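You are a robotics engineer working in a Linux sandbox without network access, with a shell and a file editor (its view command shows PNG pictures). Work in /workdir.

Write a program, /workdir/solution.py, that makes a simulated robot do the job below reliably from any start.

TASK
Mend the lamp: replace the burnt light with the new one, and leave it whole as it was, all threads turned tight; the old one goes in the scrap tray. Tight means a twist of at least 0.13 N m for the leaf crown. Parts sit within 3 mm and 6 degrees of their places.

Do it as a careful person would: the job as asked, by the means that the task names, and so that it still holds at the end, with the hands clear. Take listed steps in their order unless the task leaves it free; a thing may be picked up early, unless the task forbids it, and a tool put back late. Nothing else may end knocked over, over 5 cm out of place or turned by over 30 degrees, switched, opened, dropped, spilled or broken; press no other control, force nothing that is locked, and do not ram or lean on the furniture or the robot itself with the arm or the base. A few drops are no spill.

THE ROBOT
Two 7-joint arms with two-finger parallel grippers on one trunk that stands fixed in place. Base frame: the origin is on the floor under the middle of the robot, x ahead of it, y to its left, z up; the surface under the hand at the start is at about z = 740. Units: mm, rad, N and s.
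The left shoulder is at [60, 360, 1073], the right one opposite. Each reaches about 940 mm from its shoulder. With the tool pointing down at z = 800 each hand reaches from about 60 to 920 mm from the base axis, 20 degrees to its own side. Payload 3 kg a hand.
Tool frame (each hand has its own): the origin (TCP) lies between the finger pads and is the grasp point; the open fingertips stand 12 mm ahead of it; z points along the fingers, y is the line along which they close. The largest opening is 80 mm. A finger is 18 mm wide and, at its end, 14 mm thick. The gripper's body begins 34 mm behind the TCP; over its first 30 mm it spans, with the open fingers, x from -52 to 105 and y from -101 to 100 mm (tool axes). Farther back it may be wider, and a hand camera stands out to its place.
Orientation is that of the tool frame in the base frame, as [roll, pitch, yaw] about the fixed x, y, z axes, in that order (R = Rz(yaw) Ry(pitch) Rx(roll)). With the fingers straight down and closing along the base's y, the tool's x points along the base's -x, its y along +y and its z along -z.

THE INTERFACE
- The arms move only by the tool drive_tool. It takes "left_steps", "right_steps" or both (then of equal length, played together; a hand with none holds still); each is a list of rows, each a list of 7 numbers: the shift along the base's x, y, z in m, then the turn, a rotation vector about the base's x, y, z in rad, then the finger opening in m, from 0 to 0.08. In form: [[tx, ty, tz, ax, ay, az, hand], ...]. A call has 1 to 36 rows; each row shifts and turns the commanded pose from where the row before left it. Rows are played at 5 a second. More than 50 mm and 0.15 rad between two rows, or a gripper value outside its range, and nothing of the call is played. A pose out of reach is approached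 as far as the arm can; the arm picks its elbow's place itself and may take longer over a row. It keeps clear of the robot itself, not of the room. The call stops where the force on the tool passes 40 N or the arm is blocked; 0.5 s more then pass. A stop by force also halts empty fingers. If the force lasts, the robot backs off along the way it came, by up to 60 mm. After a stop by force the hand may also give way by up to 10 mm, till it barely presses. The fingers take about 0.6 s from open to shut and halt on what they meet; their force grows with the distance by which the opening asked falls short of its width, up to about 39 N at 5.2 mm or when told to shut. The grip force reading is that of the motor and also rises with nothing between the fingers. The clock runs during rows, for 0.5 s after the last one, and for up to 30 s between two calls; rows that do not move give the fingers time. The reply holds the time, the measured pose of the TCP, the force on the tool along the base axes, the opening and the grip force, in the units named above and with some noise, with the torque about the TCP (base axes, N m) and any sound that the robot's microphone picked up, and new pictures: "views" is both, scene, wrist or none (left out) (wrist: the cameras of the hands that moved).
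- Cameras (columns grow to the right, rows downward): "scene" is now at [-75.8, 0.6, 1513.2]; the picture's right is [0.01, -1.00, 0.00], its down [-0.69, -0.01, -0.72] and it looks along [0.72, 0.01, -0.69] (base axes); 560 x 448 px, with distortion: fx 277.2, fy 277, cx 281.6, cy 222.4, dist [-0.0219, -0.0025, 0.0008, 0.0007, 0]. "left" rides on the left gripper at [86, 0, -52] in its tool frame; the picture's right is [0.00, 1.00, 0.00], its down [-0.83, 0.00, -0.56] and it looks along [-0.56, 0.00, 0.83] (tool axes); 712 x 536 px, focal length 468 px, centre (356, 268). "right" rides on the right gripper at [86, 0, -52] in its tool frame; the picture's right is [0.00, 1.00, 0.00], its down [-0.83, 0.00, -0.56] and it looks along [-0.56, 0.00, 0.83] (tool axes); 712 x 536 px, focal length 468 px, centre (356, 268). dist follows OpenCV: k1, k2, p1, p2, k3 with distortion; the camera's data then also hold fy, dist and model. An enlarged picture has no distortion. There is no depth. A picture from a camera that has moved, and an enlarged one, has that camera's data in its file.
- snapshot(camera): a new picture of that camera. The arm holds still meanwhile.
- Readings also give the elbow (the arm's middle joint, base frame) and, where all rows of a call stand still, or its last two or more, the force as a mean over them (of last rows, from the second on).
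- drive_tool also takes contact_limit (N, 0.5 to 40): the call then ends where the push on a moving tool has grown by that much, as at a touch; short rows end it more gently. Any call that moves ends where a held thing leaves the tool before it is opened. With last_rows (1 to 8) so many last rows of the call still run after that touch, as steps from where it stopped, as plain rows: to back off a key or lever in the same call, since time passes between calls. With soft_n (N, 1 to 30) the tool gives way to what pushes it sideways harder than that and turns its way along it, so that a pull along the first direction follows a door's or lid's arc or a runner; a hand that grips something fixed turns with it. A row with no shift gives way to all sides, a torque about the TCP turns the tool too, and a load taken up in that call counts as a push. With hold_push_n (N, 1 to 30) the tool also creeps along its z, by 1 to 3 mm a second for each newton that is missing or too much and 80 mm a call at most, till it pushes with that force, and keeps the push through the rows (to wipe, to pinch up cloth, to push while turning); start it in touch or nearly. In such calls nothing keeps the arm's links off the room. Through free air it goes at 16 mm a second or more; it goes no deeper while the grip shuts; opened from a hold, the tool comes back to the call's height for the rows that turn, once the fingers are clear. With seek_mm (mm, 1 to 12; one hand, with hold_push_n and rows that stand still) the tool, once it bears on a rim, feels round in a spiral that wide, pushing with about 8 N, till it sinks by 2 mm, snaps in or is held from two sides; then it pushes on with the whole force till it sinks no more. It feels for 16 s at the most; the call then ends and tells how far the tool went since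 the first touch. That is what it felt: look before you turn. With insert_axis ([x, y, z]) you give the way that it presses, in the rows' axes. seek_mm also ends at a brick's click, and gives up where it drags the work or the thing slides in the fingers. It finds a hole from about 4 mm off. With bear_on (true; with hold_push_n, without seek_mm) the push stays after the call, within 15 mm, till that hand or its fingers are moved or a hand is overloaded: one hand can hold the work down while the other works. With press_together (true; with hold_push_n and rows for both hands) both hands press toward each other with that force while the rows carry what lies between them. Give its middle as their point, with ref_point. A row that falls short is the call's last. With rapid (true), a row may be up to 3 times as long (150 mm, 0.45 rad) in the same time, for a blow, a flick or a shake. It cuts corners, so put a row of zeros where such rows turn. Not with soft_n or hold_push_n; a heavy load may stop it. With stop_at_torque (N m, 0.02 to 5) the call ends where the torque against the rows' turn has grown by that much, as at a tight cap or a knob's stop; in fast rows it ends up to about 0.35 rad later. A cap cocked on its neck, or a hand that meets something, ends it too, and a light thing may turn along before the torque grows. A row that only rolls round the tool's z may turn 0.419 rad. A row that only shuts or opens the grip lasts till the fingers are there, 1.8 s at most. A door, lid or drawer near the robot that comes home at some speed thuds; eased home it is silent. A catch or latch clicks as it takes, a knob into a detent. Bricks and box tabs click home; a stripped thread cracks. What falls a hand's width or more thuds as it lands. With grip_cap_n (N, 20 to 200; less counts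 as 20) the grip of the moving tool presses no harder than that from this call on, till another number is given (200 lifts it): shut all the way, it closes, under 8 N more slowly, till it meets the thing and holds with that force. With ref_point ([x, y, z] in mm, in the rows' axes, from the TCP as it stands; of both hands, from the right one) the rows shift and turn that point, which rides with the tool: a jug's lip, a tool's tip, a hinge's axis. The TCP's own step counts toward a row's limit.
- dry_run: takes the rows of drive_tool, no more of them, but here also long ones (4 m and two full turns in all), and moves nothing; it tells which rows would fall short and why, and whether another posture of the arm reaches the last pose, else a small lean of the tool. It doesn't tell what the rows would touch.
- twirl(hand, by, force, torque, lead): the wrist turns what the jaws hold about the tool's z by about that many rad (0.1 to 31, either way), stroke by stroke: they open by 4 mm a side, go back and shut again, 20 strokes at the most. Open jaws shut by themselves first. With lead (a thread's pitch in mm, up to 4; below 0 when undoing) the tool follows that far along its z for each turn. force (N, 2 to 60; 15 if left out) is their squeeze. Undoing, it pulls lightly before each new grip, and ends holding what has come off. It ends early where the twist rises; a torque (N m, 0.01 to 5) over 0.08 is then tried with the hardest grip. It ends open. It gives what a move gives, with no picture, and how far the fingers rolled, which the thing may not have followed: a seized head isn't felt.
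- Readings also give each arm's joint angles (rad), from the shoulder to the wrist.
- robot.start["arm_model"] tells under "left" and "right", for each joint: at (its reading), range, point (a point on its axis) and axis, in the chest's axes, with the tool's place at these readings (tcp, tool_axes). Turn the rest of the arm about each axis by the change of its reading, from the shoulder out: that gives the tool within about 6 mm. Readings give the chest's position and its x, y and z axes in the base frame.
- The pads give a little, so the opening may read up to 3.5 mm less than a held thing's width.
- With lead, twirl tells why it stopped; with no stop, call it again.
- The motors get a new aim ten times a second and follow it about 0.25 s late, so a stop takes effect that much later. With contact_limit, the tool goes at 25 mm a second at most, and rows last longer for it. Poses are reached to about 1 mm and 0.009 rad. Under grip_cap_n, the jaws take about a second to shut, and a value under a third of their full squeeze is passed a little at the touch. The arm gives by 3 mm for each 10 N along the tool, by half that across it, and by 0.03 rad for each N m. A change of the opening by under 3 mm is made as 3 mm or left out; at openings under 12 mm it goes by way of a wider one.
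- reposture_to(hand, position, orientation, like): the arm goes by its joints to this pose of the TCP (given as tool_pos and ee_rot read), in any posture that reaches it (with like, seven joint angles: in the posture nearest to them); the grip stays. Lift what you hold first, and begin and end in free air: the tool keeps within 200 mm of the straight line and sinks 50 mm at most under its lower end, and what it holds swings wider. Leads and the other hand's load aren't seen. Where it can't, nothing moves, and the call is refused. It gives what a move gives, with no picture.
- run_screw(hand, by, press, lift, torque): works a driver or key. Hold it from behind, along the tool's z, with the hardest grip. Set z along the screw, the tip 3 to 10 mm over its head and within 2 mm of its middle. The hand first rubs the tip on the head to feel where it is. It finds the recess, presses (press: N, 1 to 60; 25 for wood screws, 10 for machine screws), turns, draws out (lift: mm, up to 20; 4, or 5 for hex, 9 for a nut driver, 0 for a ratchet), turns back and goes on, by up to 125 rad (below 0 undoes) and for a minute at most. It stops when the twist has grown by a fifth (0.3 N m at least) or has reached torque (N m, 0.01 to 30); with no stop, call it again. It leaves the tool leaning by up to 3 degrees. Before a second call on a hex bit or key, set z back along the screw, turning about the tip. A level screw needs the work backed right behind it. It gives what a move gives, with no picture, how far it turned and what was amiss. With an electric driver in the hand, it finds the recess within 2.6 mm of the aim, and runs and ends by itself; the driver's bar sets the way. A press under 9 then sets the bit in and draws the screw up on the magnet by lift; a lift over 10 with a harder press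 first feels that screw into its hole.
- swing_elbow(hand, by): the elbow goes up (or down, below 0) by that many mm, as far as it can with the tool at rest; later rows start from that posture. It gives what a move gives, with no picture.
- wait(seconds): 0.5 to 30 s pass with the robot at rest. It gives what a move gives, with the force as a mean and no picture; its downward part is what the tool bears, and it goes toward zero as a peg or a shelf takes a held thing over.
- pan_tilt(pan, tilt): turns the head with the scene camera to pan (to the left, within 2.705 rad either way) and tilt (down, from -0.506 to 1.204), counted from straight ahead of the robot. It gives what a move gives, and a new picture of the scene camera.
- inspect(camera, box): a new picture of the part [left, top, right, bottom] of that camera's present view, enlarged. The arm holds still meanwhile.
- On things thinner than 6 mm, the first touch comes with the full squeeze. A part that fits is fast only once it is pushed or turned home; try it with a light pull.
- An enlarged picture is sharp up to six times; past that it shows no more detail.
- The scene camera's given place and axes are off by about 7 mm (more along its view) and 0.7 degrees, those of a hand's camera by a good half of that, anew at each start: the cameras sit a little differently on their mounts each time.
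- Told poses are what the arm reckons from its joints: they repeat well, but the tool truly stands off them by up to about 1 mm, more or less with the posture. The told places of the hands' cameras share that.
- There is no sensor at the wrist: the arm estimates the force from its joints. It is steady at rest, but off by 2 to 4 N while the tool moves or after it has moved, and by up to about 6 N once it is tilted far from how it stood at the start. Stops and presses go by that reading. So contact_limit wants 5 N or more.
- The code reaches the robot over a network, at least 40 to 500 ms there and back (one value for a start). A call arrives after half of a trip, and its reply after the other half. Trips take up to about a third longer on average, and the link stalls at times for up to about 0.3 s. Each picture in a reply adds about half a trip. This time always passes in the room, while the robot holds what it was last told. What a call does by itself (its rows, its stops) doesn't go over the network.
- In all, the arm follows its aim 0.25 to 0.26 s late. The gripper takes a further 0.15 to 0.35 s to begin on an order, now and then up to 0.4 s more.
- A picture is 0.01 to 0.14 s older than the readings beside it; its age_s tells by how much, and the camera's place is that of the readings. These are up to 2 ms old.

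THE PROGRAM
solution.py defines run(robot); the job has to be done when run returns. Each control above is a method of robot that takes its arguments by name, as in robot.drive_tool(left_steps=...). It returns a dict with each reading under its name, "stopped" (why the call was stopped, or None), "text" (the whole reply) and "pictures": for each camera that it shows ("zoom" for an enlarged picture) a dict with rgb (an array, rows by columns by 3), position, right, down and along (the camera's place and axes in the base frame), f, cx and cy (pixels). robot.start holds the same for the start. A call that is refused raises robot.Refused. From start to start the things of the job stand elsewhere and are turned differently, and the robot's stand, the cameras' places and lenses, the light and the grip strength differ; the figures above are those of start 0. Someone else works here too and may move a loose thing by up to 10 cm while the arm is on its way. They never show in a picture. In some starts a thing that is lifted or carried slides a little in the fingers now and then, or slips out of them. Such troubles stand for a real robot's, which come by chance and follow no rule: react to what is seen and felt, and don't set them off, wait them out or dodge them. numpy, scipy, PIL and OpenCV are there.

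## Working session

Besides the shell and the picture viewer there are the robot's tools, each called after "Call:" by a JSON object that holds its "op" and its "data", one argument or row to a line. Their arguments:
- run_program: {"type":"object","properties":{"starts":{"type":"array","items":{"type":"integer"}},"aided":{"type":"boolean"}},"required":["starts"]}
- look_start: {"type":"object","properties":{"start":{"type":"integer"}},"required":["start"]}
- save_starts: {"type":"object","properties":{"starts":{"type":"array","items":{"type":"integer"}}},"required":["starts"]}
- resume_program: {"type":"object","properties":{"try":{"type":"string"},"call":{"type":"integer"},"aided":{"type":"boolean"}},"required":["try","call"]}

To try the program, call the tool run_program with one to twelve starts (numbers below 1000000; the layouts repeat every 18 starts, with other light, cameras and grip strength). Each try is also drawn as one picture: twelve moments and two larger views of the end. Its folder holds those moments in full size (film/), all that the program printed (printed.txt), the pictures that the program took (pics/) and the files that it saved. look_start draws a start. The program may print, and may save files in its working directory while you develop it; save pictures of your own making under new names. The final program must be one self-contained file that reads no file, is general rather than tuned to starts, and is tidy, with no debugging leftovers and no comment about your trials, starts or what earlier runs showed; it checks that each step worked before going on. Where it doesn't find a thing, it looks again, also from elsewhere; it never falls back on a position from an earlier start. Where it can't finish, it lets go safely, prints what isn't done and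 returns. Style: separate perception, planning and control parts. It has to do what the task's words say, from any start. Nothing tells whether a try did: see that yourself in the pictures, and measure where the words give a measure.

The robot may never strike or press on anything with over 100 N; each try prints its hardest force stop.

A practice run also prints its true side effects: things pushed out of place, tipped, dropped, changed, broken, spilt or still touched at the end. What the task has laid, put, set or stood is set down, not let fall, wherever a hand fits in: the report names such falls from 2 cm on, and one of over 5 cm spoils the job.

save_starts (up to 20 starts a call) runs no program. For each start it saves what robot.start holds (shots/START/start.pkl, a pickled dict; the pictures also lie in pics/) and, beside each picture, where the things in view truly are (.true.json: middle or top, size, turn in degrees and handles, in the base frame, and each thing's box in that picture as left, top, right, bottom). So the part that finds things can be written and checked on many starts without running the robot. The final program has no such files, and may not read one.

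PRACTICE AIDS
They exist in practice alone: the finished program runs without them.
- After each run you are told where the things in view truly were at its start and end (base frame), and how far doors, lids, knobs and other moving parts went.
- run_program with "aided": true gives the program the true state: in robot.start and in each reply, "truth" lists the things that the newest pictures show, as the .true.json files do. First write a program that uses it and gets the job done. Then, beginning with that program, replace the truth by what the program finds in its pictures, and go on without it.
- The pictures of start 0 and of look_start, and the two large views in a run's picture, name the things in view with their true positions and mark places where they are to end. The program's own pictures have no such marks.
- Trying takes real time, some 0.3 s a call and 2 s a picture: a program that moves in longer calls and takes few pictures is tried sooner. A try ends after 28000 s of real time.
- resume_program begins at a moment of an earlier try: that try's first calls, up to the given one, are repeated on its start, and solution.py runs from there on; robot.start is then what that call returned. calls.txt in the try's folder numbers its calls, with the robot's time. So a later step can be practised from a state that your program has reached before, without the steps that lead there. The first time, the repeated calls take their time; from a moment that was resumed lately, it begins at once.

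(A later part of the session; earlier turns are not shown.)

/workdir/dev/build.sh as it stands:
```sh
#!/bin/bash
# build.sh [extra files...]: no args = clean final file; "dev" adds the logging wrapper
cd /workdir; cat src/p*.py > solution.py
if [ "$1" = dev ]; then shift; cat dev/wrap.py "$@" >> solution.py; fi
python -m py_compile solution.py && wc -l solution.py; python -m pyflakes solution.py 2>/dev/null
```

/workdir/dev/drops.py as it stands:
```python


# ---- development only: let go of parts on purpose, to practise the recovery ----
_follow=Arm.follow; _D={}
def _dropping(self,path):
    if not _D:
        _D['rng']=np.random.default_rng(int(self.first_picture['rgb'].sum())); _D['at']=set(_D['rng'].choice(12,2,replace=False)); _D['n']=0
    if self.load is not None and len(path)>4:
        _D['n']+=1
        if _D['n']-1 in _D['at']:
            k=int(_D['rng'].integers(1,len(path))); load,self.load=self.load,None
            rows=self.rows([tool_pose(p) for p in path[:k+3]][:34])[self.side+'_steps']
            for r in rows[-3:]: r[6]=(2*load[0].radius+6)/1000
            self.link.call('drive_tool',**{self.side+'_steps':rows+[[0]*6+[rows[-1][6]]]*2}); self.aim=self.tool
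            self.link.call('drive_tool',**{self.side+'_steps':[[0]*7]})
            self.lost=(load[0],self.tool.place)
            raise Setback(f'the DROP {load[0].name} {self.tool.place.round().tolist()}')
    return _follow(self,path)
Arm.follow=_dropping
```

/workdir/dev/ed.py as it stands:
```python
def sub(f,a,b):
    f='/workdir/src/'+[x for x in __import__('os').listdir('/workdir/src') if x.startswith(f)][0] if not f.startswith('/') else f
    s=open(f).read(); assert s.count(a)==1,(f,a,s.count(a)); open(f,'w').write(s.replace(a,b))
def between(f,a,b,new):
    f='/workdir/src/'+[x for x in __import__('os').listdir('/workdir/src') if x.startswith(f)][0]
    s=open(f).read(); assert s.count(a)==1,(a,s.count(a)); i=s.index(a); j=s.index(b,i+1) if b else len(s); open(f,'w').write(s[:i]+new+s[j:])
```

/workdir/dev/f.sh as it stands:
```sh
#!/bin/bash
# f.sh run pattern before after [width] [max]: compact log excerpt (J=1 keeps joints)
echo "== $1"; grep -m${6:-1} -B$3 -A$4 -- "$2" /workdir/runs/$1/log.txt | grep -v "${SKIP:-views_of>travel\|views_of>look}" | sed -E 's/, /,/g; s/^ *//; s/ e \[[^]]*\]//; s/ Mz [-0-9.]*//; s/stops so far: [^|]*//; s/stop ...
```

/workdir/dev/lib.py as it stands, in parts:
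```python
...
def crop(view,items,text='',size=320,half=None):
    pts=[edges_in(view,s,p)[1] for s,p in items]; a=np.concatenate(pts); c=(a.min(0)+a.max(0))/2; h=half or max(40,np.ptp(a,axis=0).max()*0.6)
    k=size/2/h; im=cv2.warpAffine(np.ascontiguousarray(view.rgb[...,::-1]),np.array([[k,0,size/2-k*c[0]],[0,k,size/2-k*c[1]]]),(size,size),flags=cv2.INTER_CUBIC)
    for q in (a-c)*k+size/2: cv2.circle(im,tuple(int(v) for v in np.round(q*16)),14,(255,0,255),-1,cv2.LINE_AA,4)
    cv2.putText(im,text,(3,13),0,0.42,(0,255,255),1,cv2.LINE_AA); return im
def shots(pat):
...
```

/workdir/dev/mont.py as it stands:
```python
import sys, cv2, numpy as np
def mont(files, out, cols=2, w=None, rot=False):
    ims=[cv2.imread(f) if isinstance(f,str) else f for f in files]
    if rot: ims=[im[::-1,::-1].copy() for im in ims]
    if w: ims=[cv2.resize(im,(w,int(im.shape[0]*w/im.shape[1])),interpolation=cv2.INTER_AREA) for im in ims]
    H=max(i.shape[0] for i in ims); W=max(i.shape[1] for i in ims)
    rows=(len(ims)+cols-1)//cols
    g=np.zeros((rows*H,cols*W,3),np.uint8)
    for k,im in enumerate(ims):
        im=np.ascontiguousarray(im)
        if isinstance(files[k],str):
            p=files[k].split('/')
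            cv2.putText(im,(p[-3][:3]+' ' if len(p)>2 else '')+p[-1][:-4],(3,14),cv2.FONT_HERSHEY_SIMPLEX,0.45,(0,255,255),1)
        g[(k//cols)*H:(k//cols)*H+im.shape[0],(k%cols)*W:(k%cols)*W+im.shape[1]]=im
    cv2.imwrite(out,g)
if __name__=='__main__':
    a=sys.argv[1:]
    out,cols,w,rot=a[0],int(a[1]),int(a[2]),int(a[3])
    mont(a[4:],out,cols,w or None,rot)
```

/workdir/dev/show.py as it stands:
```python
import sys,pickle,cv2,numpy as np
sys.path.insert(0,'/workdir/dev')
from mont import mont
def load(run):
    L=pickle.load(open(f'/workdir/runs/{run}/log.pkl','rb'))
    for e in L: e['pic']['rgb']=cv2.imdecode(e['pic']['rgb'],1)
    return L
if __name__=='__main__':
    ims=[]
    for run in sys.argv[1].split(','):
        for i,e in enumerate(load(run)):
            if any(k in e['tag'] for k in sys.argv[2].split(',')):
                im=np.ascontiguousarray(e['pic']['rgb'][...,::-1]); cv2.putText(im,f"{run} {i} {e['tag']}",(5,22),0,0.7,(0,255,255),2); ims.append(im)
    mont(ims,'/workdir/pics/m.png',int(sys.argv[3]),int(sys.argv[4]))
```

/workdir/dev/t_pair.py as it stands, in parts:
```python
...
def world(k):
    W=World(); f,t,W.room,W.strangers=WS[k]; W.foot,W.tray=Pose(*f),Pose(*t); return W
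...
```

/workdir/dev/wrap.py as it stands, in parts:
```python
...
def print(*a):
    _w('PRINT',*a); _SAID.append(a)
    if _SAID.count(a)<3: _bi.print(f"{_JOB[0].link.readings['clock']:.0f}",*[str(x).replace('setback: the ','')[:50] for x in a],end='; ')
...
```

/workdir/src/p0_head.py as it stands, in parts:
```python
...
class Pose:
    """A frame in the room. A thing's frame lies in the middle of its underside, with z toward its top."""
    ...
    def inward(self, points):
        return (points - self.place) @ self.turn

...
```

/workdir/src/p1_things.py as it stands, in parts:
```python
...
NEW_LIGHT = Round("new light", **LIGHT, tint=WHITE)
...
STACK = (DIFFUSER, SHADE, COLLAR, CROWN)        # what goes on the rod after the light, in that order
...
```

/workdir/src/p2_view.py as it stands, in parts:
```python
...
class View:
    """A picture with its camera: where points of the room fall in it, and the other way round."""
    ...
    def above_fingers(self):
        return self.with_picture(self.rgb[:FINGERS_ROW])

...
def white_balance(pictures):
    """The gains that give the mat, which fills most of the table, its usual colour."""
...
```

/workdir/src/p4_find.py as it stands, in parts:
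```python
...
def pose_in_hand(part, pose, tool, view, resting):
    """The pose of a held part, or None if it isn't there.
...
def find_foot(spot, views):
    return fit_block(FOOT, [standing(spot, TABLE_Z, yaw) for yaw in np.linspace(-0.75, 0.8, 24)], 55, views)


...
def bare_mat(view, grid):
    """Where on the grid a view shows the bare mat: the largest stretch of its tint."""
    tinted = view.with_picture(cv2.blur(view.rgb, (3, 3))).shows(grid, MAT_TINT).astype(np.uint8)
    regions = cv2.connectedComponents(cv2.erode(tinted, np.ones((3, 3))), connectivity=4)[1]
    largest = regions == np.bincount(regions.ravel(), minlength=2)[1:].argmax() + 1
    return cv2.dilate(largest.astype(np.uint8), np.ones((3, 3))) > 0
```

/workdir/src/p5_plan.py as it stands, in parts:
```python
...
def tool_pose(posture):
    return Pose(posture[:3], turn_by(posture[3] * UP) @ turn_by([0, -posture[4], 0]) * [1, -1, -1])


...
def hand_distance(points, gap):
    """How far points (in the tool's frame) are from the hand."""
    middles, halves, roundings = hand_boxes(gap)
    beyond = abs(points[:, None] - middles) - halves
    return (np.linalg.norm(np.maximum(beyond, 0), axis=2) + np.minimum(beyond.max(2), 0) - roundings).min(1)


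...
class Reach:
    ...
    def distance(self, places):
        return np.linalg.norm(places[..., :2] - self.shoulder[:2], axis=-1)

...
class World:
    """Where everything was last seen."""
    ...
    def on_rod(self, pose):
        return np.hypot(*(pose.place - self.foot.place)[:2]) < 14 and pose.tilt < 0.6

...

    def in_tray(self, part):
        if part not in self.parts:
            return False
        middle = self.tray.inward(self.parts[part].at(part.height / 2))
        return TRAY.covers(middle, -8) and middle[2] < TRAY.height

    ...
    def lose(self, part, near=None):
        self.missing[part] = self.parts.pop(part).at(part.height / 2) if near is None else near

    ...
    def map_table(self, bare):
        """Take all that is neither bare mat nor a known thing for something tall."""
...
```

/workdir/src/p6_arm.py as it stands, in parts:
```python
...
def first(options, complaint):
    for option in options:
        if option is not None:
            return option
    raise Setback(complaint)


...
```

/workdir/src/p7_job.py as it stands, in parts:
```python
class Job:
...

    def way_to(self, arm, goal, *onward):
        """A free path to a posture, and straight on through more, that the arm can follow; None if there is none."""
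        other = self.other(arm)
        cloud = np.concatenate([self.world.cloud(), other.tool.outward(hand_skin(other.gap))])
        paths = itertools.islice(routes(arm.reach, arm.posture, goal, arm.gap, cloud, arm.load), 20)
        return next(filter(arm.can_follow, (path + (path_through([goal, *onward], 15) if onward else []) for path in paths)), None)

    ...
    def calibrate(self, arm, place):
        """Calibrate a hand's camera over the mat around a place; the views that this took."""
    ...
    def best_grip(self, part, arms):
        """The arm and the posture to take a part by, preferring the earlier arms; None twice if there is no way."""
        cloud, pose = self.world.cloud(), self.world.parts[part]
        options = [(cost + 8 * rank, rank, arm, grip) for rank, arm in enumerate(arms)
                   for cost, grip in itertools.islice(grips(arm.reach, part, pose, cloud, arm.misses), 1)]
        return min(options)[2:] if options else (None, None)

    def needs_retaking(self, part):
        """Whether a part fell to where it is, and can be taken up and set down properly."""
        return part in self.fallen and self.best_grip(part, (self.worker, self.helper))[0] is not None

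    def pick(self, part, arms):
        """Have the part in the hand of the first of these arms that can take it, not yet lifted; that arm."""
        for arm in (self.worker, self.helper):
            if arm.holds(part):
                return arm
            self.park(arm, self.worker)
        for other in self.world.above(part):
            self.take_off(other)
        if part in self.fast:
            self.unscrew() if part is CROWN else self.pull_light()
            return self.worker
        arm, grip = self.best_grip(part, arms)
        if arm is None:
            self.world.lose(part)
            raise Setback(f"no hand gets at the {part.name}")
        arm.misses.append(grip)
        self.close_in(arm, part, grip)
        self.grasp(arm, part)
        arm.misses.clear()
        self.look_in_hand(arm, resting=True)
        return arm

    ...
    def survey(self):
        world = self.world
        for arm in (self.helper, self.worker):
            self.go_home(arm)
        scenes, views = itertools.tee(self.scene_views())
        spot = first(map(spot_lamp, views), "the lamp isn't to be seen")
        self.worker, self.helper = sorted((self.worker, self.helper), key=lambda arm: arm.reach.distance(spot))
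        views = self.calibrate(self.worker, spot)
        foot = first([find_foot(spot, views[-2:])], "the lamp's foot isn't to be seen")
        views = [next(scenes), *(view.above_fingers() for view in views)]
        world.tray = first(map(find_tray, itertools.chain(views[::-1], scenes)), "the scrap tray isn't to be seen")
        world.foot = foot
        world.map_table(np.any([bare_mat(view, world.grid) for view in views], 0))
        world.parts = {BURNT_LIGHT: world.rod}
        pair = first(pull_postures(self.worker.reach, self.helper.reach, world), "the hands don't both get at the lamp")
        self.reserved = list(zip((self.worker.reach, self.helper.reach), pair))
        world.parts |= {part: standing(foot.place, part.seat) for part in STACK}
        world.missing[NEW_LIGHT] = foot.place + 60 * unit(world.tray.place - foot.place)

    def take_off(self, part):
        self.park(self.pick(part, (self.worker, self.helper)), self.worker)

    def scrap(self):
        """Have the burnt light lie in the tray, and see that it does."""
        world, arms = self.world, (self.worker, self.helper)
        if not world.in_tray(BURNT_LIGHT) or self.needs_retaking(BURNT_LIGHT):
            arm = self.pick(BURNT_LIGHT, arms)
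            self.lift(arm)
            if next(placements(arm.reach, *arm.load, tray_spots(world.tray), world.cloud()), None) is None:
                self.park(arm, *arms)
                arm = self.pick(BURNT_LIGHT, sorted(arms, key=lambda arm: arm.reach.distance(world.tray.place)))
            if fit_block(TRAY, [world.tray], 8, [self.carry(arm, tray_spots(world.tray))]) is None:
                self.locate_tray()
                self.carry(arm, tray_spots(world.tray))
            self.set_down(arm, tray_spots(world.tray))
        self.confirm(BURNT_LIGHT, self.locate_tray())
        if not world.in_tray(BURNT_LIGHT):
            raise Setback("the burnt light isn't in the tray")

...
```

View /workdir/pics/m.png

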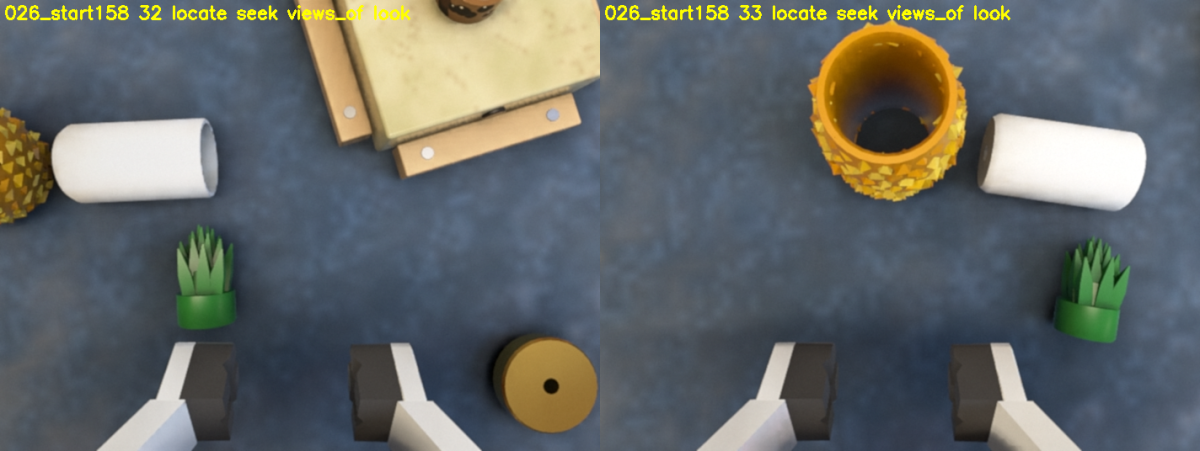

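```bash
cd /workdir/dev && python - <<'E'
from ed import *
sub('p5','''    def in_tray(self, part):''','''    def beside(self, part):
        """The parts of the stack that are off the rod and close to this one, the nearest first."""
        gaps = {other: np.hypot(*(pose.place - self.parts[part].place)[:2])
                for other, pose in self.parts.items() if other in STACK and not self.on_rod(pose)}
        return sorted((other for other in gaps if other is not part and gaps[other] < 140), key=gaps.get)

    def in_tray(self, part):''')
sub('p7','''    def needs_retaking(self, part):
        """Whether a part fell to where it is, and can be taken up and set down properly."""
        return part in self.fallen and self.best_grip(part, (self.worker, self.helper))[0] is not None
''','''    def can_take(self, part):
        return self.best_grip(part, (self.worker, self.helper))[0] is not None

    def needs_retaking(self, part):
        """Whether a part fell to where it is, and can be taken up and set down properly."""
        return part in self.fallen and self.can_take(part)
''')
sub('p7','''        if arm is None:
            self.world.lose(part)
''','''        if arm is None:
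            for other in filter(self.can_take, self.world.beside(part)):
                self.take_off(other)
            self.world.lose(part)
''')
E
cd /workdir; cat > dev/t_slips.py <<'E'
import re,glob,numpy as np
for f in sorted(glob.glob('/workdir/runs/0*/log.txt')):
    L=open(f).read().split('\n'); tg=None; foot=None
    for i,l in enumerate(L):
        m=re.search(r'find_foot lamp foot \[(.*?), (.*?),',l)
        if m: foot=np.array([float(m[1]),float(m[2])])
        m=re.match(r'#(\d+) (\d+) (\w) (\S+) (\[.*?\]) (\S+) (\S+)',l)
        if m and 'grasp' in m[4]: tg=int(m[2]); pg=np.array(eval(m[5])); lg=float(m[7])
        if m and 'left the tool' in l and 'slipped' in L[i+1] and tg:
            p=np.array(eval(m[5])); s=[x for x in L[i:] if 'SEE find_' in x and 'None' not in x][:1]
            print(f.split('/')[3].replace('_start',':'),L[i+1].split()[4],m[4],'t+',int(m[2])-tg,'up',round(p[2]-pg[2]),'far',round(np.hypot(*(p-pg)[:2])),'rod',round(np.hypot(*(p[:2]-foot))),'dlean',round(float(m[7])-lg,2),'->',re.sub(r'ERR.*|ag .*','',s[0].split(']',1)[1]) if s else None,s and round(np.hypot(*(np.array(eval(re.search(r'\[.*?\]',s[0])[0]))-p)[:2])),'OK' if 'is mended' in '\n'.join(L) else 'fail')
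E
python dev/t_slips.py
```

```text
013:10 shade lift>feel t+ 6 up 59 far 1 rod 0 dlean -0.0 ->  tilt 0.0   2 OK
013:15 collar lift>feel t+ 3 up 20 far 1 rod 1 dlean 0.0 ->  tilt 0.2   2 OK
013:15 collar lift>feel t+ 4 up 37 far 0 rod 1 dlean 0.0 ->  tilt 0.1   1 OK
013:15 collar carry>travel t+ 6 up 47 far 49 rod 49 dlean -0.1 ->  tilt 0.1   49 OK
013:18 collar thread>lift t+ 2 up 36 far 1 rod 181 dlean 0.0 ->  tilt 0.0   1 OK
014:22 shade thread>lift t+ 2 up 37 far 1 rod 236 dlean -0.0 ->  tilt 0.0   4 OK
018:32 light carry>travel t+ 61 up 97 far 159 rod 158 dlean -0.4 ->  tilt 73.0   215 OK
020:4 shade carry>travel t+ 8 up 66 far 42 rod 272 dlean 1.14 ->  tilt 90.1   56 fail
020:4 shade carry>travel t+ 6 up 49 far 4 rod 279 dlean 0.39 ->  tilt 0.0   21 fail
021:10 shade thread>travel t+ 5 up 112 far 115 rod 156 dlean -0.19 ->  tilt 90.0   88 OK
021:4 collar carry>travel t+ 7 up -55 far 176 rod 177 dlean -0.01 ->  tilt 0.0   29 OK
021:4 collar thread>lift t+ 2 up 35 far 0 rod 203 dlean 0.0 ->  tilt 0.0   2 OK
021:5 shade carry>lift t+ 4 up 45 far 1 rod 160 dlean -0.0 ->  tilt 90.5   12 OK
021:5 shade thread>lift t+ 2 up 45 far 0 rod 177 dlean 0.0 ->  tilt 0.0   7 OK
021:5 shade thread>lift t+ 2 up 44 far 1 rod 185 dlean 0.0 ->  tilt 0.0   7 OK
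021:5 collar thread>lift t+ 2 up 36 far 1 rod 169 dlean 0.0 ->  tilt 0.0   4 OK
022:110 crown carry>travel t+ 20 up -73 far 167 rod 167 dlean 0.01 ->  tilt 87.8  16 OK
023:15 crown carry>travel t+ 9 up 27 far 92 rod 92 dlean 0.0 -> None [] fail
023:23 shade thread>lift t+ 3 up 38 far 1 rod 172 dlean 0.0 ->  tilt 0.0   2 OK
024:22 diffuser thread>travel t+ 4 up 103 far 133 rod 111 dlean -0.0 ->  tilt 89.5   63 OK
024:41 crown carry>travel t+ 18 up -74 far 170 rod 170 dlean 0.02 ->  tilt 88.1   12 OK
024:44 diffuser carry>travel t+ 13 up 12 far 245 rod 246 dlean -0.01 ->  tilt 89.4   43 OK
025:141 crown thread>travel t+ 4 up 70 far 27 rod 142 dlean -0.0 ->  tilt 89.2   10 OK
026:153 diffuser carry>travel t+ 9 up 12 far 293 rod 294 dlean -0.01 ->  tilt 92.0   35 fail
026:153 diffuser carry>lift t+ 2 up 45 far 1 rod 293 dlean 0.0 ->  tilt 89.9   27 fail
026:153 diffuser carry>lift t+ 2 up 45 far 1 rod 292 dlean 0.0 ->  tilt 90.0   12 fail
026:153 diffuser thread>lift t+ 2 up 41 far 0 rod 363 dlean 0.0 ->  tilt 89.5   14 fail
026:153 diffuser carry>lift t+ 3 up 45 far 1 rod 370 dlean 0.0 -> None [] fail
```

```bash
cd /workdir && dev/build.sh dev dev/drops.py && python dev/t_pair.py | cut -c1-60 | head -4; dev/f.sh 026_start159 'no free way' 8 3 190
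```

```text
2017 solution.py
== 026_start159
SEE find_part citrine shade [479.1,260.1,740.6] tilt 0.0  ERR [-2.9,0.1] z 740.0 tilt 175 ag [0.78] 5.1s
#154 236 r go_home>travel [399.3,-500.3,1089.6] -1.2 -0.005 F [1.7,-2.1,1.4] g 80.0 
#155 238 l close_in>set_opening [399.7,499.7,1090.1] 1.2 0.0 F [0.5,0.1,-0.4] g 75.0 
#157 240 l travel>untwist [570.8,616.0,1019.0] 1.2 0.62 F [-0.1,1.3,2.9] g 75.0 
#158 242 l untwist>untwist [534.2,597.4,1020.1] 1.2 0.0 F [-1.4,1.2,0.1] g 75.0 
#159 243 l untwist>untwist [534.2,597.5,1019.9] 1.2 -0.0 F [-1.2,1.2,-0.1] g 75.0 
PRINT setback: the left hand finds no free way
#161 246 l travel>untwist [554.9,651.5,1019.7] 1.2 0.621 F [-0.5,0.2,1.8] g 75.0 
#162 248 l untwist>untwist [516.5,628.8,1020.0] 1.2 -0.002 F [-0.8,1.3,2.9] g 75.0 
#163 249 l untwist>untwist [516.5,628.9,1019.9] 1.2 0.0 F [-0.7,1.2,2.9] g 75.0 
```

Call:
{"op": "run_program", "data": {
  "starts": [153,157,158,162,163,164,165,166,167,168,169,170],
  "aided": true
}}

```text
start 153: the program ran to its end; ended at 793 s after 515 calls; force stops 0; side effects: none; picture: runs/027_start153/film.png
truly, at the start (base frame, mm): citrine shade middle [735.0, 110.0, 804.0], turned -90.0 degrees; brass collar middle [735.0, 110.0, 842.0], turned -90.0 degrees; new light middle [821.0, 6.0, 748.0], turned -62.0 degrees; leaf crown middle [735.0, 110.0, 871.0], turned -90.0 degrees; scrap tray top [704.0, -53.0, 744.0], turned -88.0 degrees; marble lamp foot middle [735.0, 110.0, 800.0], turned -90.0 degrees; scrap tray middle [704.0, -53.0, 751.0], turned -88.0 degrees
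truly, at the end (base frame, mm): citrine shade middle [736.0, 109.0, 804.0], turned -90.0 degrees; brass collar middle [736.0, 110.0, 842.0], turned -168.0 degrees; leaf crown middle [735.0, 110.0, 871.0], turned 8.0 degrees; burnt light middle [705.0, -53.0, 752.0], turned -21.0 degrees; scrap tray top [704.0, -53.0, 744.0], turned -88.0 degrees
335 left arm fell short; 339 left arm fell short; 416 frosted diffuser isn't where it was; 517 DROP brass collar [687.0, 156.0, 884.0]; 579 DROP leaf crown [599.0, 181.0, 815.0]; 788 done: the lamp is mended;

start 157: the program ran to its end; ended at 843 s after 468 calls; force stops 0; side effects: none; picture: runs/027_start157/film.png
truly, at the start (base frame, mm): citrine shade middle [635.0, 160.0, 804.0], turned -90.0 degrees; brass collar middle [635.0, 160.0, 842.0], turned -90.0 degrees; new light middle [687.0, 60.0, 748.0], turned 112.0 degrees; leaf crown middle [635.0, 160.0, 871.0], turned -90.0 degrees; scrap tray top [508.0, 22.0, 744.0], turned 142.0 degrees; scrap tray middle [508.0, 22.0, 751.0], turned 142.0 degrees; marble lamp foot middle [635.0, 160.0, 800.0], turned -90.0 degrees
truly, at the end (base frame, mm): citrine shade middle [636.0, 159.0, 804.0], turned -93.0 degrees; brass collar middle [635.0, 159.0, 842.0], turned -91.0 degrees; leaf crown middle [635.0, 160.0, 871.0], turned -52.0 degrees; burnt light middle [507.0, 22.0, 752.0], turned 48.0 degrees; scrap tray top [508.0, 22.0, 744.0], turned 142.0 degrees
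168 DROP leaf crown [598.0, 234.0, 900.0]; 592 DROP leaf crown [624.0, 220.0, 897.0]; 837 done: the lamp is mended;

start 158: the program ran to its end; ended at 1470 s after 823 calls; force stops 0; side effects: pine shade on the floor; picture: runs/027_start158/film.png
truly, at the start (base frame, mm): citrine shade middle [785.0, 60.0, 804.0], turned -90.0 degrees; brass collar middle [785.0, 60.0, 842.0], turned -90.0 degrees; new light middle [659.0, -77.0, 748.0], turned 96.0 degrees; leaf crown middle [785.0, 60.0, 871.0], turned -90.0 degrees; scrap tray top [775.0, -190.0, 744.0], turned -90.0 degrees; scrap tray middle [775.0, -190.0, 751.0], turned -90.0 degrees
truly, at the end (base frame, mm): frosted diffuser middle [785.0, 60.0, 798.0], turned -91.0 degrees; citrine shade middle [672.0, -23.0, 28.0], turned -61.0 degrees; brass collar middle [634.0, 140.0, 747.0], turned -90.0 degrees; new light middle [659.0, -77.0, 748.0], turned 96.0 degrees; leaf crown middle [724.0, 234.0, 762.0], turned 172.0 degrees; scrap tray top [775.0, -190.0, 744.0], turned -90.0 degrees
149 DROP leaf crown [688.0, 182.0, 900.0]; 253 DROP citrine shade [670.0, 107.0, 950.0]; 396 citrine shade isn't to be seen; 529 citrine shade isn't to be seen; 1464 not done: take off the citrine shade; take off the frosted d;

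start 162: the program ran to its end; ended at 670 s after 445 calls; force stops 0; side effects: none; picture: runs/027_start162/film.png
truly, at the start (base frame, mm): citrine shade middle [735.0, 210.0, 804.0], turned -90.0 degrees; brass collar middle [735.0, 210.0, 842.0], turned -90.0 degrees; new light middle [622.0, 158.0, 748.0], turned 0.0 degrees; leaf crown middle [735.0, 210.0, 871.0], turned -90.0 degrees; scrap tray top [725.0, -40.0, 744.0], turned -90.0 degrees; scrap tray middle [725.0, -40.0, 751.0], turned -90.0 degrees; marble lamp foot middle [735.0, 210.0, 800.0], turned -90.0 degrees
truly, at the end (base frame, mm): frosted diffuser middle [632.0, 62.0, 757.0], turned 143.0 degrees; citrine shade middle [538.0, 381.0, 776.0], turned -75.0 degrees; brass collar middle [562.0, 261.0, 747.0], turned -89.0 degrees; new light middle [736.0, 210.0, 776.0], turned 7.0 degrees; leaf crown middle [587.0, 501.0, 762.0], turned 148.0 degrees; burnt light middle [730.0, -44.0, 752.0], turned -107.0 degrees; scrap tray top [726.0, -41.0, 744.0], turned -90.0 degrees
208 DROP frosted diffuser [704.0, 476.0, 840.0]; 287 setback: no hand gets at the frosted diffuser; 400 burnt light slipped out of the hand; 518 DROP frosted diffuser [678.0, 440.0, 799.0]; 561 setback: stopped in row 8 (left hand): the arm was; 591 frosted diffuser didn't come to rest where it shou; 597 frosted diffuser didn't come to rest where it shou; 638 not done: put on the frosted diffuser; put on the citrine sh;

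start 163: the program ran to its end; ended at 1870 s after 1296 calls; force stops 0; side effects: none; picture: runs/027_start163/film.png
truly, at the start (base frame, mm): citrine shade middle [635.0, 10.0, 804.0], turned -90.0 degrees; brass collar middle [635.0, 10.0, 842.0], turned -90.0 degrees; new light middle [669.0, -133.0, 748.0], turned 95.0 degrees; leaf crown middle [635.0, 10.0, 871.0], turned -90.0 degrees; scrap tray top [625.0, -240.0, 744.0], turned -90.0 degrees; scrap tray middle [625.0, -240.0, 751.0], turned -90.0 degrees; marble lamp foot middle [635.0, 10.0, 800.0], turned -90.0 degrees
truly, at the end (base frame, mm): 
207 DROP citrine shade [656.0, 95.0, 895.0]; 476 DROP frosted diffuser [661.0, 72.0, 939.0]; 540 frosted diffuser isn't where it was; 787 frosted diffuser isn't where it was; 1098 frosted diffuser doesn't go down the rod; 1614 frosted diffuser doesn't go down the rod; 1855 not done: put on the frosted diffuser; put on the citrine sh;

start 164: the program ran to its end; ended at 901 s after 477 calls; force stops 0; side effects: none; picture: runs/027_start164/film.png
truly, at the start (base frame, mm): citrine shade middle [685.0, 110.0, 804.0], turned -90.0 degrees; brass collar middle [685.0, 110.0, 842.0], turned -90.0 degrees; new light middle [752.0, -86.0, 748.0], turned 58.0 degrees; leaf crown middle [685.0, 110.0, 871.0], turned -90.0 degrees; scrap tray top [644.0, -128.0, 744.0], turned 126.0 degrees; scrap tray middle [644.0, -128.0, 751.0], turned 126.0 degrees; marble lamp foot middle [685.0, 110.0, 800.0], turned -90.0 degrees
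truly, at the end (base frame, mm): citrine shade middle [686.0, 109.0, 804.0], turned -17.0 degrees; brass collar middle [685.0, 109.0, 842.0], turned -89.0 degrees; leaf crown middle [685.0, 110.0, 871.0], turned 1.0 degrees; burnt light middle [644.0, -127.0, 752.0], turned 47.0 degrees; scrap tray top [644.0, -128.0, 744.0], turned 126.0 degrees
153 DROP leaf crown [594.0, 158.0, 859.0]; 553 DROP citrine shade [686.0, 111.0, 933.0]; 612 left hand finds no free way; 692 leaf crown has moved; 895 done: the lamp is mended;

start 165: the program ran to its end; ended at 92 s after 72 calls; force stops 0; side effects: none; picture: runs/027_start165/film.png
truly, at the start (base frame, mm): citrine shade middle [785.0, 10.0, 804.0], turned -90.0 degrees; brass collar middle [785.0, 10.0, 842.0], turned -90.0 degrees; new light middle [649.0, -52.0, 748.0], turned 151.0 degrees; leaf crown middle [785.0, 10.0, 871.0], turned -90.0 degrees; scrap tray top [761.0, -230.0, 744.0], turned -56.0 degrees; scrap tray middle [761.0, -230.0, 751.0], turned -56.0 degrees
truly, at the end (base frame, mm): citrine shade middle [785.0, 10.0, 804.0], turned -90.0 degrees; brass collar middle [785.0, 10.0, 842.0], turned -90.0 degrees; new light middle [649.0, -52.0, 748.0], turned 151.0 degrees; leaf crown middle [785.0, 10.0, 871.0], turned -90.0 degrees; scrap tray top [761.0, -230.0, 744.0], turned -56.0 degrees
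44 right hand finds no free way; 49 right hand finds no free way; 89 not done: take off the leaf crown; take off the brass collar;

start 166: the program ran to its end; ended at 799 s after 500 calls; force stops 0; side effects: none; picture: runs/027_start166/film.png
truly, at the start (base frame, mm): citrine shade middle [785.0, 160.0, 804.0], turned -90.0 degrees; brass collar middle [785.0, 160.0, 842.0], turned -90.0 degrees; new light middle [645.0, 48.0, 748.0], turned 108.0 degrees; leaf crown middle [785.0, 160.0, 871.0], turned -90.0 degrees; scrap tray top [775.0, -90.0, 744.0], turned -90.0 degrees; scrap tray middle [775.0, -90.0, 751.0], turned -90.0 degrees; marble lamp foot middle [785.0, 160.0, 800.0], turned -90.0 degrees
truly, at the end (base frame, mm): citrine shade middle [786.0, 160.0, 804.0], turned -90.0 degrees; brass collar middle [785.0, 160.0, 842.0], turned -90.0 degrees; leaf crown middle [785.0, 160.0, 871.0], turned 22.0 degrees; burnt light middle [775.0, -89.0, 752.0], turned -41.0 degrees; scrap tray top [785.0, -95.0, 744.0], turned -94.0 degrees
288 DROP burnt light [749.0, 32.0, 838.0]; 312 hand met something on its way to the burnt light; 346 hand met something on its way to the burnt light; 793 done: the lamp is mended;

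start 167: the program ran to its end; ended at 703 s after 406 calls; force stops 0; side effects: none; picture: runs/027_start167/film.png
truly, at the start (base frame, mm): citrine shade middle [735.0, 110.0, 804.0], turned -90.0 degrees; brass collar middle [735.0, 110.0, 842.0], turned -90.0 degrees; new light middle [754.0, -18.0, 748.0], turned 24.0 degrees; leaf crown middle [735.0, 110.0, 871.0], turned -90.0 degrees; scrap tray top [725.0, -140.0, 744.0], turned -90.0 degrees; scrap tray middle [725.0, -140.0, 751.0], turned -90.0 degrees; marble lamp foot middle [735.0, 110.0, 800.0], turned -90.0 degrees
truly, at the end (base frame, mm): citrine shade middle [736.0, 109.0, 804.0], turned -90.0 degrees; brass collar middle [735.0, 109.0, 842.0], turned -110.0 degrees; leaf crown middle [735.0, 110.0, 871.0], turned 15.0 degrees; burnt light middle [727.0, -141.0, 752.0], turned 15.0 degrees; scrap tray top [726.0, -141.0, 744.0], turned -90.0 degrees
160 DROP brass collar [604.0, 176.0, 819.0]; 698 done: the lamp is mended;

start 168: the program ran to its end; ended at 683 s after 419 calls; force stops 0; side effects: none; picture: runs/027_start168/film.png
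truly, at the start (base frame, mm): citrine shade middle [635.0, 160.0, 804.0], turned -90.0 degrees; brass collar middle [635.0, 160.0, 842.0], turned -90.0 degrees; new light middle [523.0, 114.0, 748.0], turned 66.0 degrees; leaf crown middle [635.0, 160.0, 871.0], turned -90.0 degrees; scrap tray top [519.0, -16.0, 744.0], turned -107.0 degrees; scrap tray middle [519.0, -16.0, 751.0], turned -107.0 degrees; marble lamp foot middle [635.0, 160.0, 800.0], turned -90.0 degrees
truly, at the end (base frame, mm): citrine shade middle [635.0, 160.0, 804.0], turned -91.0 degrees; brass collar middle [635.0, 159.0, 842.0], turned -91.0 degrees; leaf crown middle [635.0, 160.0, 871.0], turned -149.0 degrees; burnt light middle [518.0, -17.0, 752.0], turned -130.0 degrees; scrap tray top [519.0, -16.0, 744.0], turned -107.0 degrees
302 DROP burnt light [616.0, 133.0, 925.0]; 503 DROP leaf crown [642.0, 110.0, 900.0]; 678 done: the lamp is mended;

start 169: the program ran to its end; ended at 387 s after 283 calls; force stops 0; side effects: pine burnt was dropped, not set down; picture: runs/027_start169/film.png
truly, at the start (base frame, mm): citrine shade middle [685.0, 10.0, 804.0], turned -90.0 degrees; brass collar middle [685.0, 10.0, 842.0], turned -90.0 degrees; new light middle [596.0, 124.0, 748.0], turned -78.0 degrees; leaf crown middle [685.0, 10.0, 871.0], turned -90.0 degrees; scrap tray top [675.0, -240.0, 744.0], turned -90.0 degrees; scrap tray middle [675.0, -240.0, 751.0], turned -90.0 degrees; marble lamp foot middle [685.0, 10.0, 800.0], turned -90.0 degrees
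truly, at the end (base frame, mm): frosted diffuser middle [466.0, -76.0, 770.0], turned -108.0 degrees; citrine shade middle [706.0, 189.0, 776.0], turned -75.0 degrees; brass collar middle [514.0, 20.0, 747.0], turned -97.0 degrees; new light middle [596.0, 124.0, 748.0], turned -78.0 degrees; leaf crown middle [585.0, -124.0, 762.0], turned 134.0 degrees; burnt light middle [880.0, -168.0, 754.0], turned -132.0 degrees; scrap tray top [675.0, -240.0, 744.0], turned -90.0 degrees
298 DROP burnt light [680.0, -46.0, 917.0]; 315 setback: no hand gets at the burnt light; 324 setback: no hand gets at the burnt light; 379 not done: put the burnt light in the scrap tray; fit the new;

start 170: the program ran to its end; ended at 1017 s after 566 calls; force stops 0; side effects: none; picture: runs/027_start170/film.png
truly, at the start (base frame, mm): citrine shade middle [635.0, 160.0, 804.0], turned -90.0 degrees; brass collar middle [635.0, 160.0, 842.0], turned -90.0 degrees; new light middle [675.0, 40.0, 748.0], turned -130.0 degrees; leaf crown middle [635.0, 160.0, 871.0], turned -90.0 degrees; scrap tray top [598.0, -68.0, 744.0], turned 178.0 degrees; marble lamp foot middle [635.0, 160.0, 800.0], turned -90.0 degrees; scrap tray middle [598.0, -68.0, 751.0], turned 178.0 degrees
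truly, at the end (base frame, mm): citrine shade middle [635.0, 159.0, 804.0], turned -33.0 degrees; brass collar middle [635.0, 160.0, 842.0], turned -94.0 degrees; leaf crown middle [635.0, 160.0, 871.0], turned -103.0 degrees; burnt light middle [598.0, -68.0, 752.0], turned 92.0 degrees; scrap tray top [598.0, -68.0, 744.0], turned 178.0 degrees
210 DROP citrine shade [690.0, 249.0, 950.0]; 431 frosted diffuser slipped out of the hand; 512 frosted diffuser isn't where it was; 616 DROP citrine shade [634.0, 160.0, 933.0]; 716 citrine shade slipped out of the hand; 1012 done: the lamp is mended;
```

```bash
cd /workdir && SKIP=zzz J=1 dev/f.sh 027_start165 'no free way' 17 1 170; cat dev/t_way.py; ls runs/027_start165/*.pkl | head -3
```

```text
== 027_start165
#19 24 r calibrate>travel [601.7,43.2,980.2] 0.37 0.623 F [-1.3,2.0,-0.1] g 79.9  Q [0.567,0.328,0.023,2.07,-0.787,0.183,-2.194]
#20 PIC 5 survey>calibrate
SEE find_foot lamp foot [785.1,9.7,740.0] tilt 0.0  ERR [0.1,-0.3] z 740.0 tilt 0 ag [] 2.1s
SEE find_tray scrap tray None ag [] 0.0s
SEE find_tray scrap tray [760.9,-230.2,740.0] tilt 0.0  ERR [-0.1,-0.2] z 740.0 tilt 0 ag [] 0.3s
#22 30 r views_of>travel [683.9,-90.6,967.9] 0.41 0.621 F [0.7,1.3,-0.1] g 79.9  Q [0.093,0.382,0.258,2.093,-0.578,0.068,-2.684]
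#23 PIC 6 locate>seek>views_of>look
SEE find_part new light [649.6,-51.7,740.2] tilt 0.0  ERR [0.6,0.3] z 740.0 tilt 0 ag [0.64] 2.9s
#25 35 r views_of>travel [610.1,-143.1,837.9] 0.38 0.618 F [-0.4,1.8,1.8] g 79.9  Q [0.674,0.557,-0.424,2.339,-0.583,-0.408,-2.522]
#26 PIC 7 locate>seek>views_of>look
#28 36 r views_of>travel [551.8,-32.6,838.2] 0.59 0.618 F [0.9,2.4,2.3] g 79.9  Q [0.878,0.552,-0.408,2.346,-0.555,-0.405,-2.55]
#29 PIC 8 locate>seek>views_of>look
SEE find_part new light [649.3,-51.8,740.0] tilt 0.0  ERR [0.3,0.2] z 740.0 tilt 0 ag [0.89] 1.0s
#30 38 r close_in>set_opening [552.0,-32.7,838.3] 0.59 0.618 F [0.9,2.4,2.4] g 44.0  Q [0.876,0.552,-0.408,2.346,-0.557,-0.405,-2.55]
#32 41 r travel>untwist [549.2,-34.0,1019.7] 0.59 0.621 F [0.1,1.2,1.2] g 44.0  Q [-0.126,0.044,0.689,2.435,-0.173,0.054,-3.002]
#33 43 r untwist>untwist [500.3,-66.3,1020.6] 0.08 0.0 F [0.9,1.3,1.6] g 44.0  Q [-0.103,0.002,0.689,2.204,0.002,0.934,-2.639]
#34 44 r untwist>untwist [500.8,-66.3,1020.1] 0.09 0.0 F [1.3,1.6,1.5] g 44.0  Q [-0.103,0.003,0.689,2.204,0.0,0.932,-2.641]
PRINT setback: the right hand finds no free way
#36 46 r travel>untwist [559.2,-61.4,1019.9] 0.09 0.62 F [0.0,0.8,0.3] g 44.0  Q [-0.148,0.023,0.663,2.346,-0.918,0.323,-1.904]
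from lib import *
for f in sys.argv[1:]:
    sign,start,goal,gap,cloud,load=pickle.load(open(f,'rb')); reach=Reach('left' if sign>0 else 'right')
    print(f,start,goal,load and load[0],'allows goal',reach.allows(goal,-4),'clear',round(reach.clearance(start,gap,cloud),1),round(reach.clearance(goal,gap,cloud),1))
    for z in (900,950):
        P=path_through([start,at_height(start,z),at_height(goal,z),goal],30)
        print('  ',z,''.join('.' if reach.allows(p,-4) else 'X' for p in P),[round(reach.clearance(p,gap,cloud)) for p in P])
    if load:
        part=BY[load[0]]; pose=tool_pose(goal)@Pose(*load[1:]); pts=pose.inward(cloud); d=np.hypot(*pts.T[:2]); print('   nearest',cloud[d.argmin()],d.min())
runs/027_start165/log.pkl
runs/027_start165/noway1.pkl
runs/027_start165/noway10.pkl
```

```bash
cd /workdir && J=1 dev/f.sh 027_start153 'arm fell short' 5 7 260
```

```text
== 027_start153
#229 PIC 39 fit_light>thread>look_in_hand>look
SEE pose_in_hand new light [734.7,109.2,843.4] tilt 6.2  ERR [-1.5,-0.1] z 845.0 tilt 1 ag [0.8] 0.4s
#230 332 l fit_light>thread [731.7,110.5,867.3] -0.36 0.823 F [-2.2,0.3,-1.1] g 26.0  Q [0.799,0.871,-0.703,1.854,-0.86,-0.52,-1.988]
#231 334 l fit_light>thread [728.8,112.1,867.9] -0.36 0.939 F [0.9,-0.3,1.4] g 26.0  Q [0.511,0.77,-0.215,2.004,-0.164,-0.571,-2.887]
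#232 335 l thread>feel [729.4,112.0,856.6] -0.36 0.937 F [0.1,-0.8,1.3] g 26.0 SHORT(row 5: joint 6 at its end ; short by 4.0 mm and 0.0 rad) Q [0.356,0.785,-0.002,1.995,-0.005,-0.576,-3.142]
PRINT setback: the left arm fell short
#233 336 l fit_light>thread [729.6,112.6,859.2] -0.36 0.929 F [0.4,-2.8,1.2] g 26.0  Q [0.349,0.775,0.002,1.998,-0.012,-0.56,-3.136]
#234 337 l thread>feel [729.5,113.2,858.0] -0.36 0.929 F [0.9,-0.9,0.6] g 26.0 row 3: TOUCHQ [0.353,0.777,-0.002,1.998,-0.012,-0.562,-3.135]
#235 339 l thread>feel [730.0,112.4,844.7] -0.36 0.927 F [-1.2,-0.6,0.4] g 26.0 SHORT(row 6: joint 6 at its end ; short by 4.0 mm and 0.0 rad) Q [0.302,0.813,0.066,1.977,0.037,-0.576,-3.217]
PRINT setback: the left arm fell short
#236 340 l fit_light>thread [729.7,112.7,848.4] -0.36 0.929 F [-0.5,-0.8,0.5] g 26.0  Q [0.304,0.805,0.065,1.983,0.037,-0.574,-3.217]
#237 342 l thread>feel [730.3,112.6,839.3] -0.36 0.921 F [-2.9,0.0,2.1] g 26.0 SHORT(row 5: joint 6 at its end ; short by 3.0 mm and 0.0 rad) Q [0.321,0.826,0.04,1.969,0.012,-0.574,-3.182]
PRINT setback: the left arm fell short
```

```bash
cd /workdir && python dev/t_way.py runs/027_start165/noway3.pkl; python - <<'E'
import sys; sys.path.insert(0,'dev')
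from lib import *
sign,start,goal,gap,cloud,load=pickle.load(open('runs/027_start165/noway3.pkl','rb'))
tool=tool_pose(goal); d=hand_distance(tool.inward(cloud),gap); print(cloud[d.argsort()[:4]],np.sort(d)[:4])
ims=[]
for run in ('027_start165','025_start129'):
    L=load(run); k=[i for i,e in enumerate(L) if e['foot']][0]; e=L[k]; W=World(); W.foot=Pose(*e['foot']); W.tray=Pose(*e['tray'])
    vs=[View(x['pic'],balance=white_balance([x['pic']])) if x['side']=='scene' else View(x['pic'],e['mount'],e['balance']) for x in L[:k]]
    bare=np.any([bare_mat(v.above_fingers() if i else v,W.grid) for i,v in enumerate(vs)],0); W.map_table(bare)
    im=np.dstack([bare*120,(W.room>0)*120,0*bare]).astype(np.uint8); c=np.round((W.strangers-W.grid[0,0])[:,:2]/8).astype(int); im[c[:,0],c[:,1]]=(0,0,255)
    ims+= [cv2.resize(im[::-1,::-1],(712,536),interpolation=0), cv2.resize(vs[0].rgb[...,::-1],(712,536))]
mont(ims,'pics/m.png',2,600)
E
dev/f.sh 027_start153 'arm fell short' 26 0 150 | grep -v PIC | head -18
```

```text
runs/027_start165/noway3.pkl [ 501.16  -66.27 1020.      0.09    0.  ] [785.13   9.72 916.    -4.13   0.  ] None allows goal False clear 50.0 22.7
   900 ....................................XX [50, 50, 50, 50, 50, 50, 50, 50, 50, 50, 50, 50, 50, 50, 50, 50, 50, 50, 50, 50, 50, 50, 50, 50, 50, 50, 50, 50, 50, 39, 29, 19, 10, 2, 2, 7, 14, 23]
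   950 ...................................XXX [50, 50, 50, 50, 50, 50, 50, 50, 50, 50, 50, 50, 50, 50, 50, 50, 50, 50, 50, 50, 50, 50, 50, 50, 50, 50, 50, 50, 50, 50, 50, 47, 45, 44, 46, 49, 34, 23]
[[783.33   8.86 894.  ]
 [786.94  10.59 894.  ]
 [786.38  11.29 894.  ]
 [783.89   8.16 894.  ]] [22.72 22.72 22.79 22.79]
== 027_start153
#211 312 l fit_light>thread [732.6,111.7,885.0] -0.36 0.607 F [1.2,-0.2,1.0] g 26.3 
#212 315 l thread>feel [733.6,111.8,865.6] -0.36 0.607 F [0.0,-0.7,2.3] g 26.3 row 9: TOUCHQ [-0.002,0.71,0.272,1.824,-1.082,0.058,-2.286] [326.1,338.
#213 316 l thread>feel [733.7,111.7,865.2] -0.36 0.607 F [-0.2,-1.2,1.4] g 26.3 row 3: TOUCHQ [-0.002,0.71,0.272,1.824,-1.084,0.059,-2.286] [326.1,338
SEE pose_in_hand new light [735.9,110.3,845.9] tilt 0.5  ERR [-0.2,-0.7] z 845.0 tilt 0 ag [0.67] 0.3s
#215 317 l fit_light>thread [733.4,111.6,869.0] -0.36 0.607 F [-0.3,-1.3,-0.7] g 26.3 
#216 318 l fit_light>thread [733.4,111.6,869.0] -0.36 0.607 F [-0.3,-1.3,-0.7] g 26.3 
#217 320 l thread>feel [733.4,111.8,865.8] -0.36 0.607 F [-0.4,-0.4,-0.1] g 26.3 row 3: TOUCHQ [-0.003,0.71,0.274,1.824,-1.084,0.059,-2.286] [326.1,33
#218 321 l thread>feel [733.4,111.6,865.5] -0.36 0.607 F [-0.2,0.0,-0.2] g 26.3 row 3: TOUCHQ [-0.003,0.712,0.276,1.822,-1.084,0.059,-2.286] [327.1,33
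SEE pose_in_hand new light [731.7,111.8,842.1] tilt 11.6  ERR [-2.9,0.3] z 845.0 tilt 0 ag [0.75] 0.4s
#220 322 l fit_light>thread [733.7,111.6,868.1] -0.36 0.607 F [0.0,0.1,-0.2] g 26.3 
#221 324 l fit_light>thread [730.4,110.7,869.4] -0.36 0.812 F [-4.5,1.8,0.4] g 26.0 
#222 325 l thread>feel [730.9,110.5,865.9] -0.36 0.813 F [-3.4,0.9,1.3] g 26.0 row 3: TOUCHQ [0.798,0.867,-0.698,1.854,-0.873,-0.51,-1.986] [294.8,195
#223 326 l thread>feel [731.0,110.5,865.0] -0.36 0.813 F [-1.4,1.2,0.3] g 26.0 row 3: TOUCHQ [0.799,0.871,-0.702,1.85,-0.876,-0.511,-1.979] [295.0,195
SEE pose_in_hand new light [734.2,109.2,839.1] tilt 0.3  ERR [-1.8,0.2] z 845.0 tilt 3 ag [0.7] 0.4s
#225 327 l fit_light>thread [731.2,110.5,867.6] -0.36 0.813 F [-1.8,0.8,-1.1] g 26.0 
#226 328 l fit_light>thread [732.0,110.8,868.3] -0.36 0.823 F [-3.2,0.6,-0.3] g 26.0 
#227 330 l thread>feel [731.3,110.7,864.7] -0.36 0.823 F [-1.7,0.3,1.2] g 26.0 row 3: TOUCHQ [0.803,0.878,-0.705,1.854,-0.85,-0.525,-1.995] [295.1,193Traceback (most recent call last):
  File "<stdin>", line 7, in <module>
TypeError: 'NoneType' object is not callable
```

View /workdir/pics/m.png

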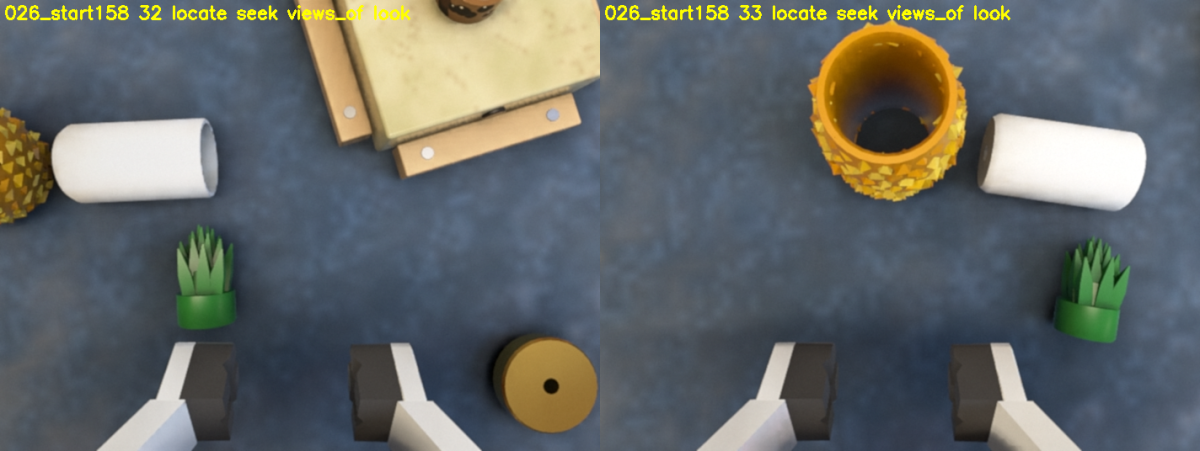

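```bash
cd /workdir/dev && python - <<'E'
from ed import *
sub('p7','''        self.worker, self.helper = sorted((self.worker, self.helper), key=lambda arm: arm.reach.distance(spot))
        views = self.calibrate(self.worker, spot)
        foot = first([find_foot(spot, views[-2:])], "the lamp's foot isn't to be seen")
''','''        views = self.calibrate(self.nearest_arms(spot)[0], spot)
        foot = first([find_foot(spot, views[-2:])], "the lamp's foot isn't to be seen")
        self.worker, self.helper = self.nearest_arms(foot.place)
''')
sub('p7','''    def way_to(self''','''    def nearest_arms(self, place):
        return sorted((self.worker, self.helper), key=lambda arm: arm.reach.distance(place))

    def way_to(self''')
sub('p7','sorted(arms, key=lambda arm: arm.reach.distance(world.tray.place))','self.nearest_arms(world.tray.place)')
E
cd /workdir; grep -l " r unscrew" runs/*/log.txt; python - <<'E'
import sys; sys.path.insert(0,'dev')
from lib import *
import lib
_b=lib.best_fit; F=[]
def bf(*a,**k): f=_b(*a,**k); F.append(f); return f
lib.best_fit=bf
ims=[]
for e in shots('027_start153'):
    if e['i'] in (36,37):
        F.clear(); v=e['view']; p=pose_in_hand(NEW_LIGHT,e['tool']@e['load'][1],e['tool'],v,False)
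        for f in F: ims.append(crop(v,[(NEW_LIGHT,f.pose)],f"{e['i']} {f.support:.0f} {f.agreement:.2f} t{np.degrees(f.pose.tilt):.0f}",size=330,half=100))
mont(ims,'pics/m.png',3,330)
E
```

```text
(no output)
```

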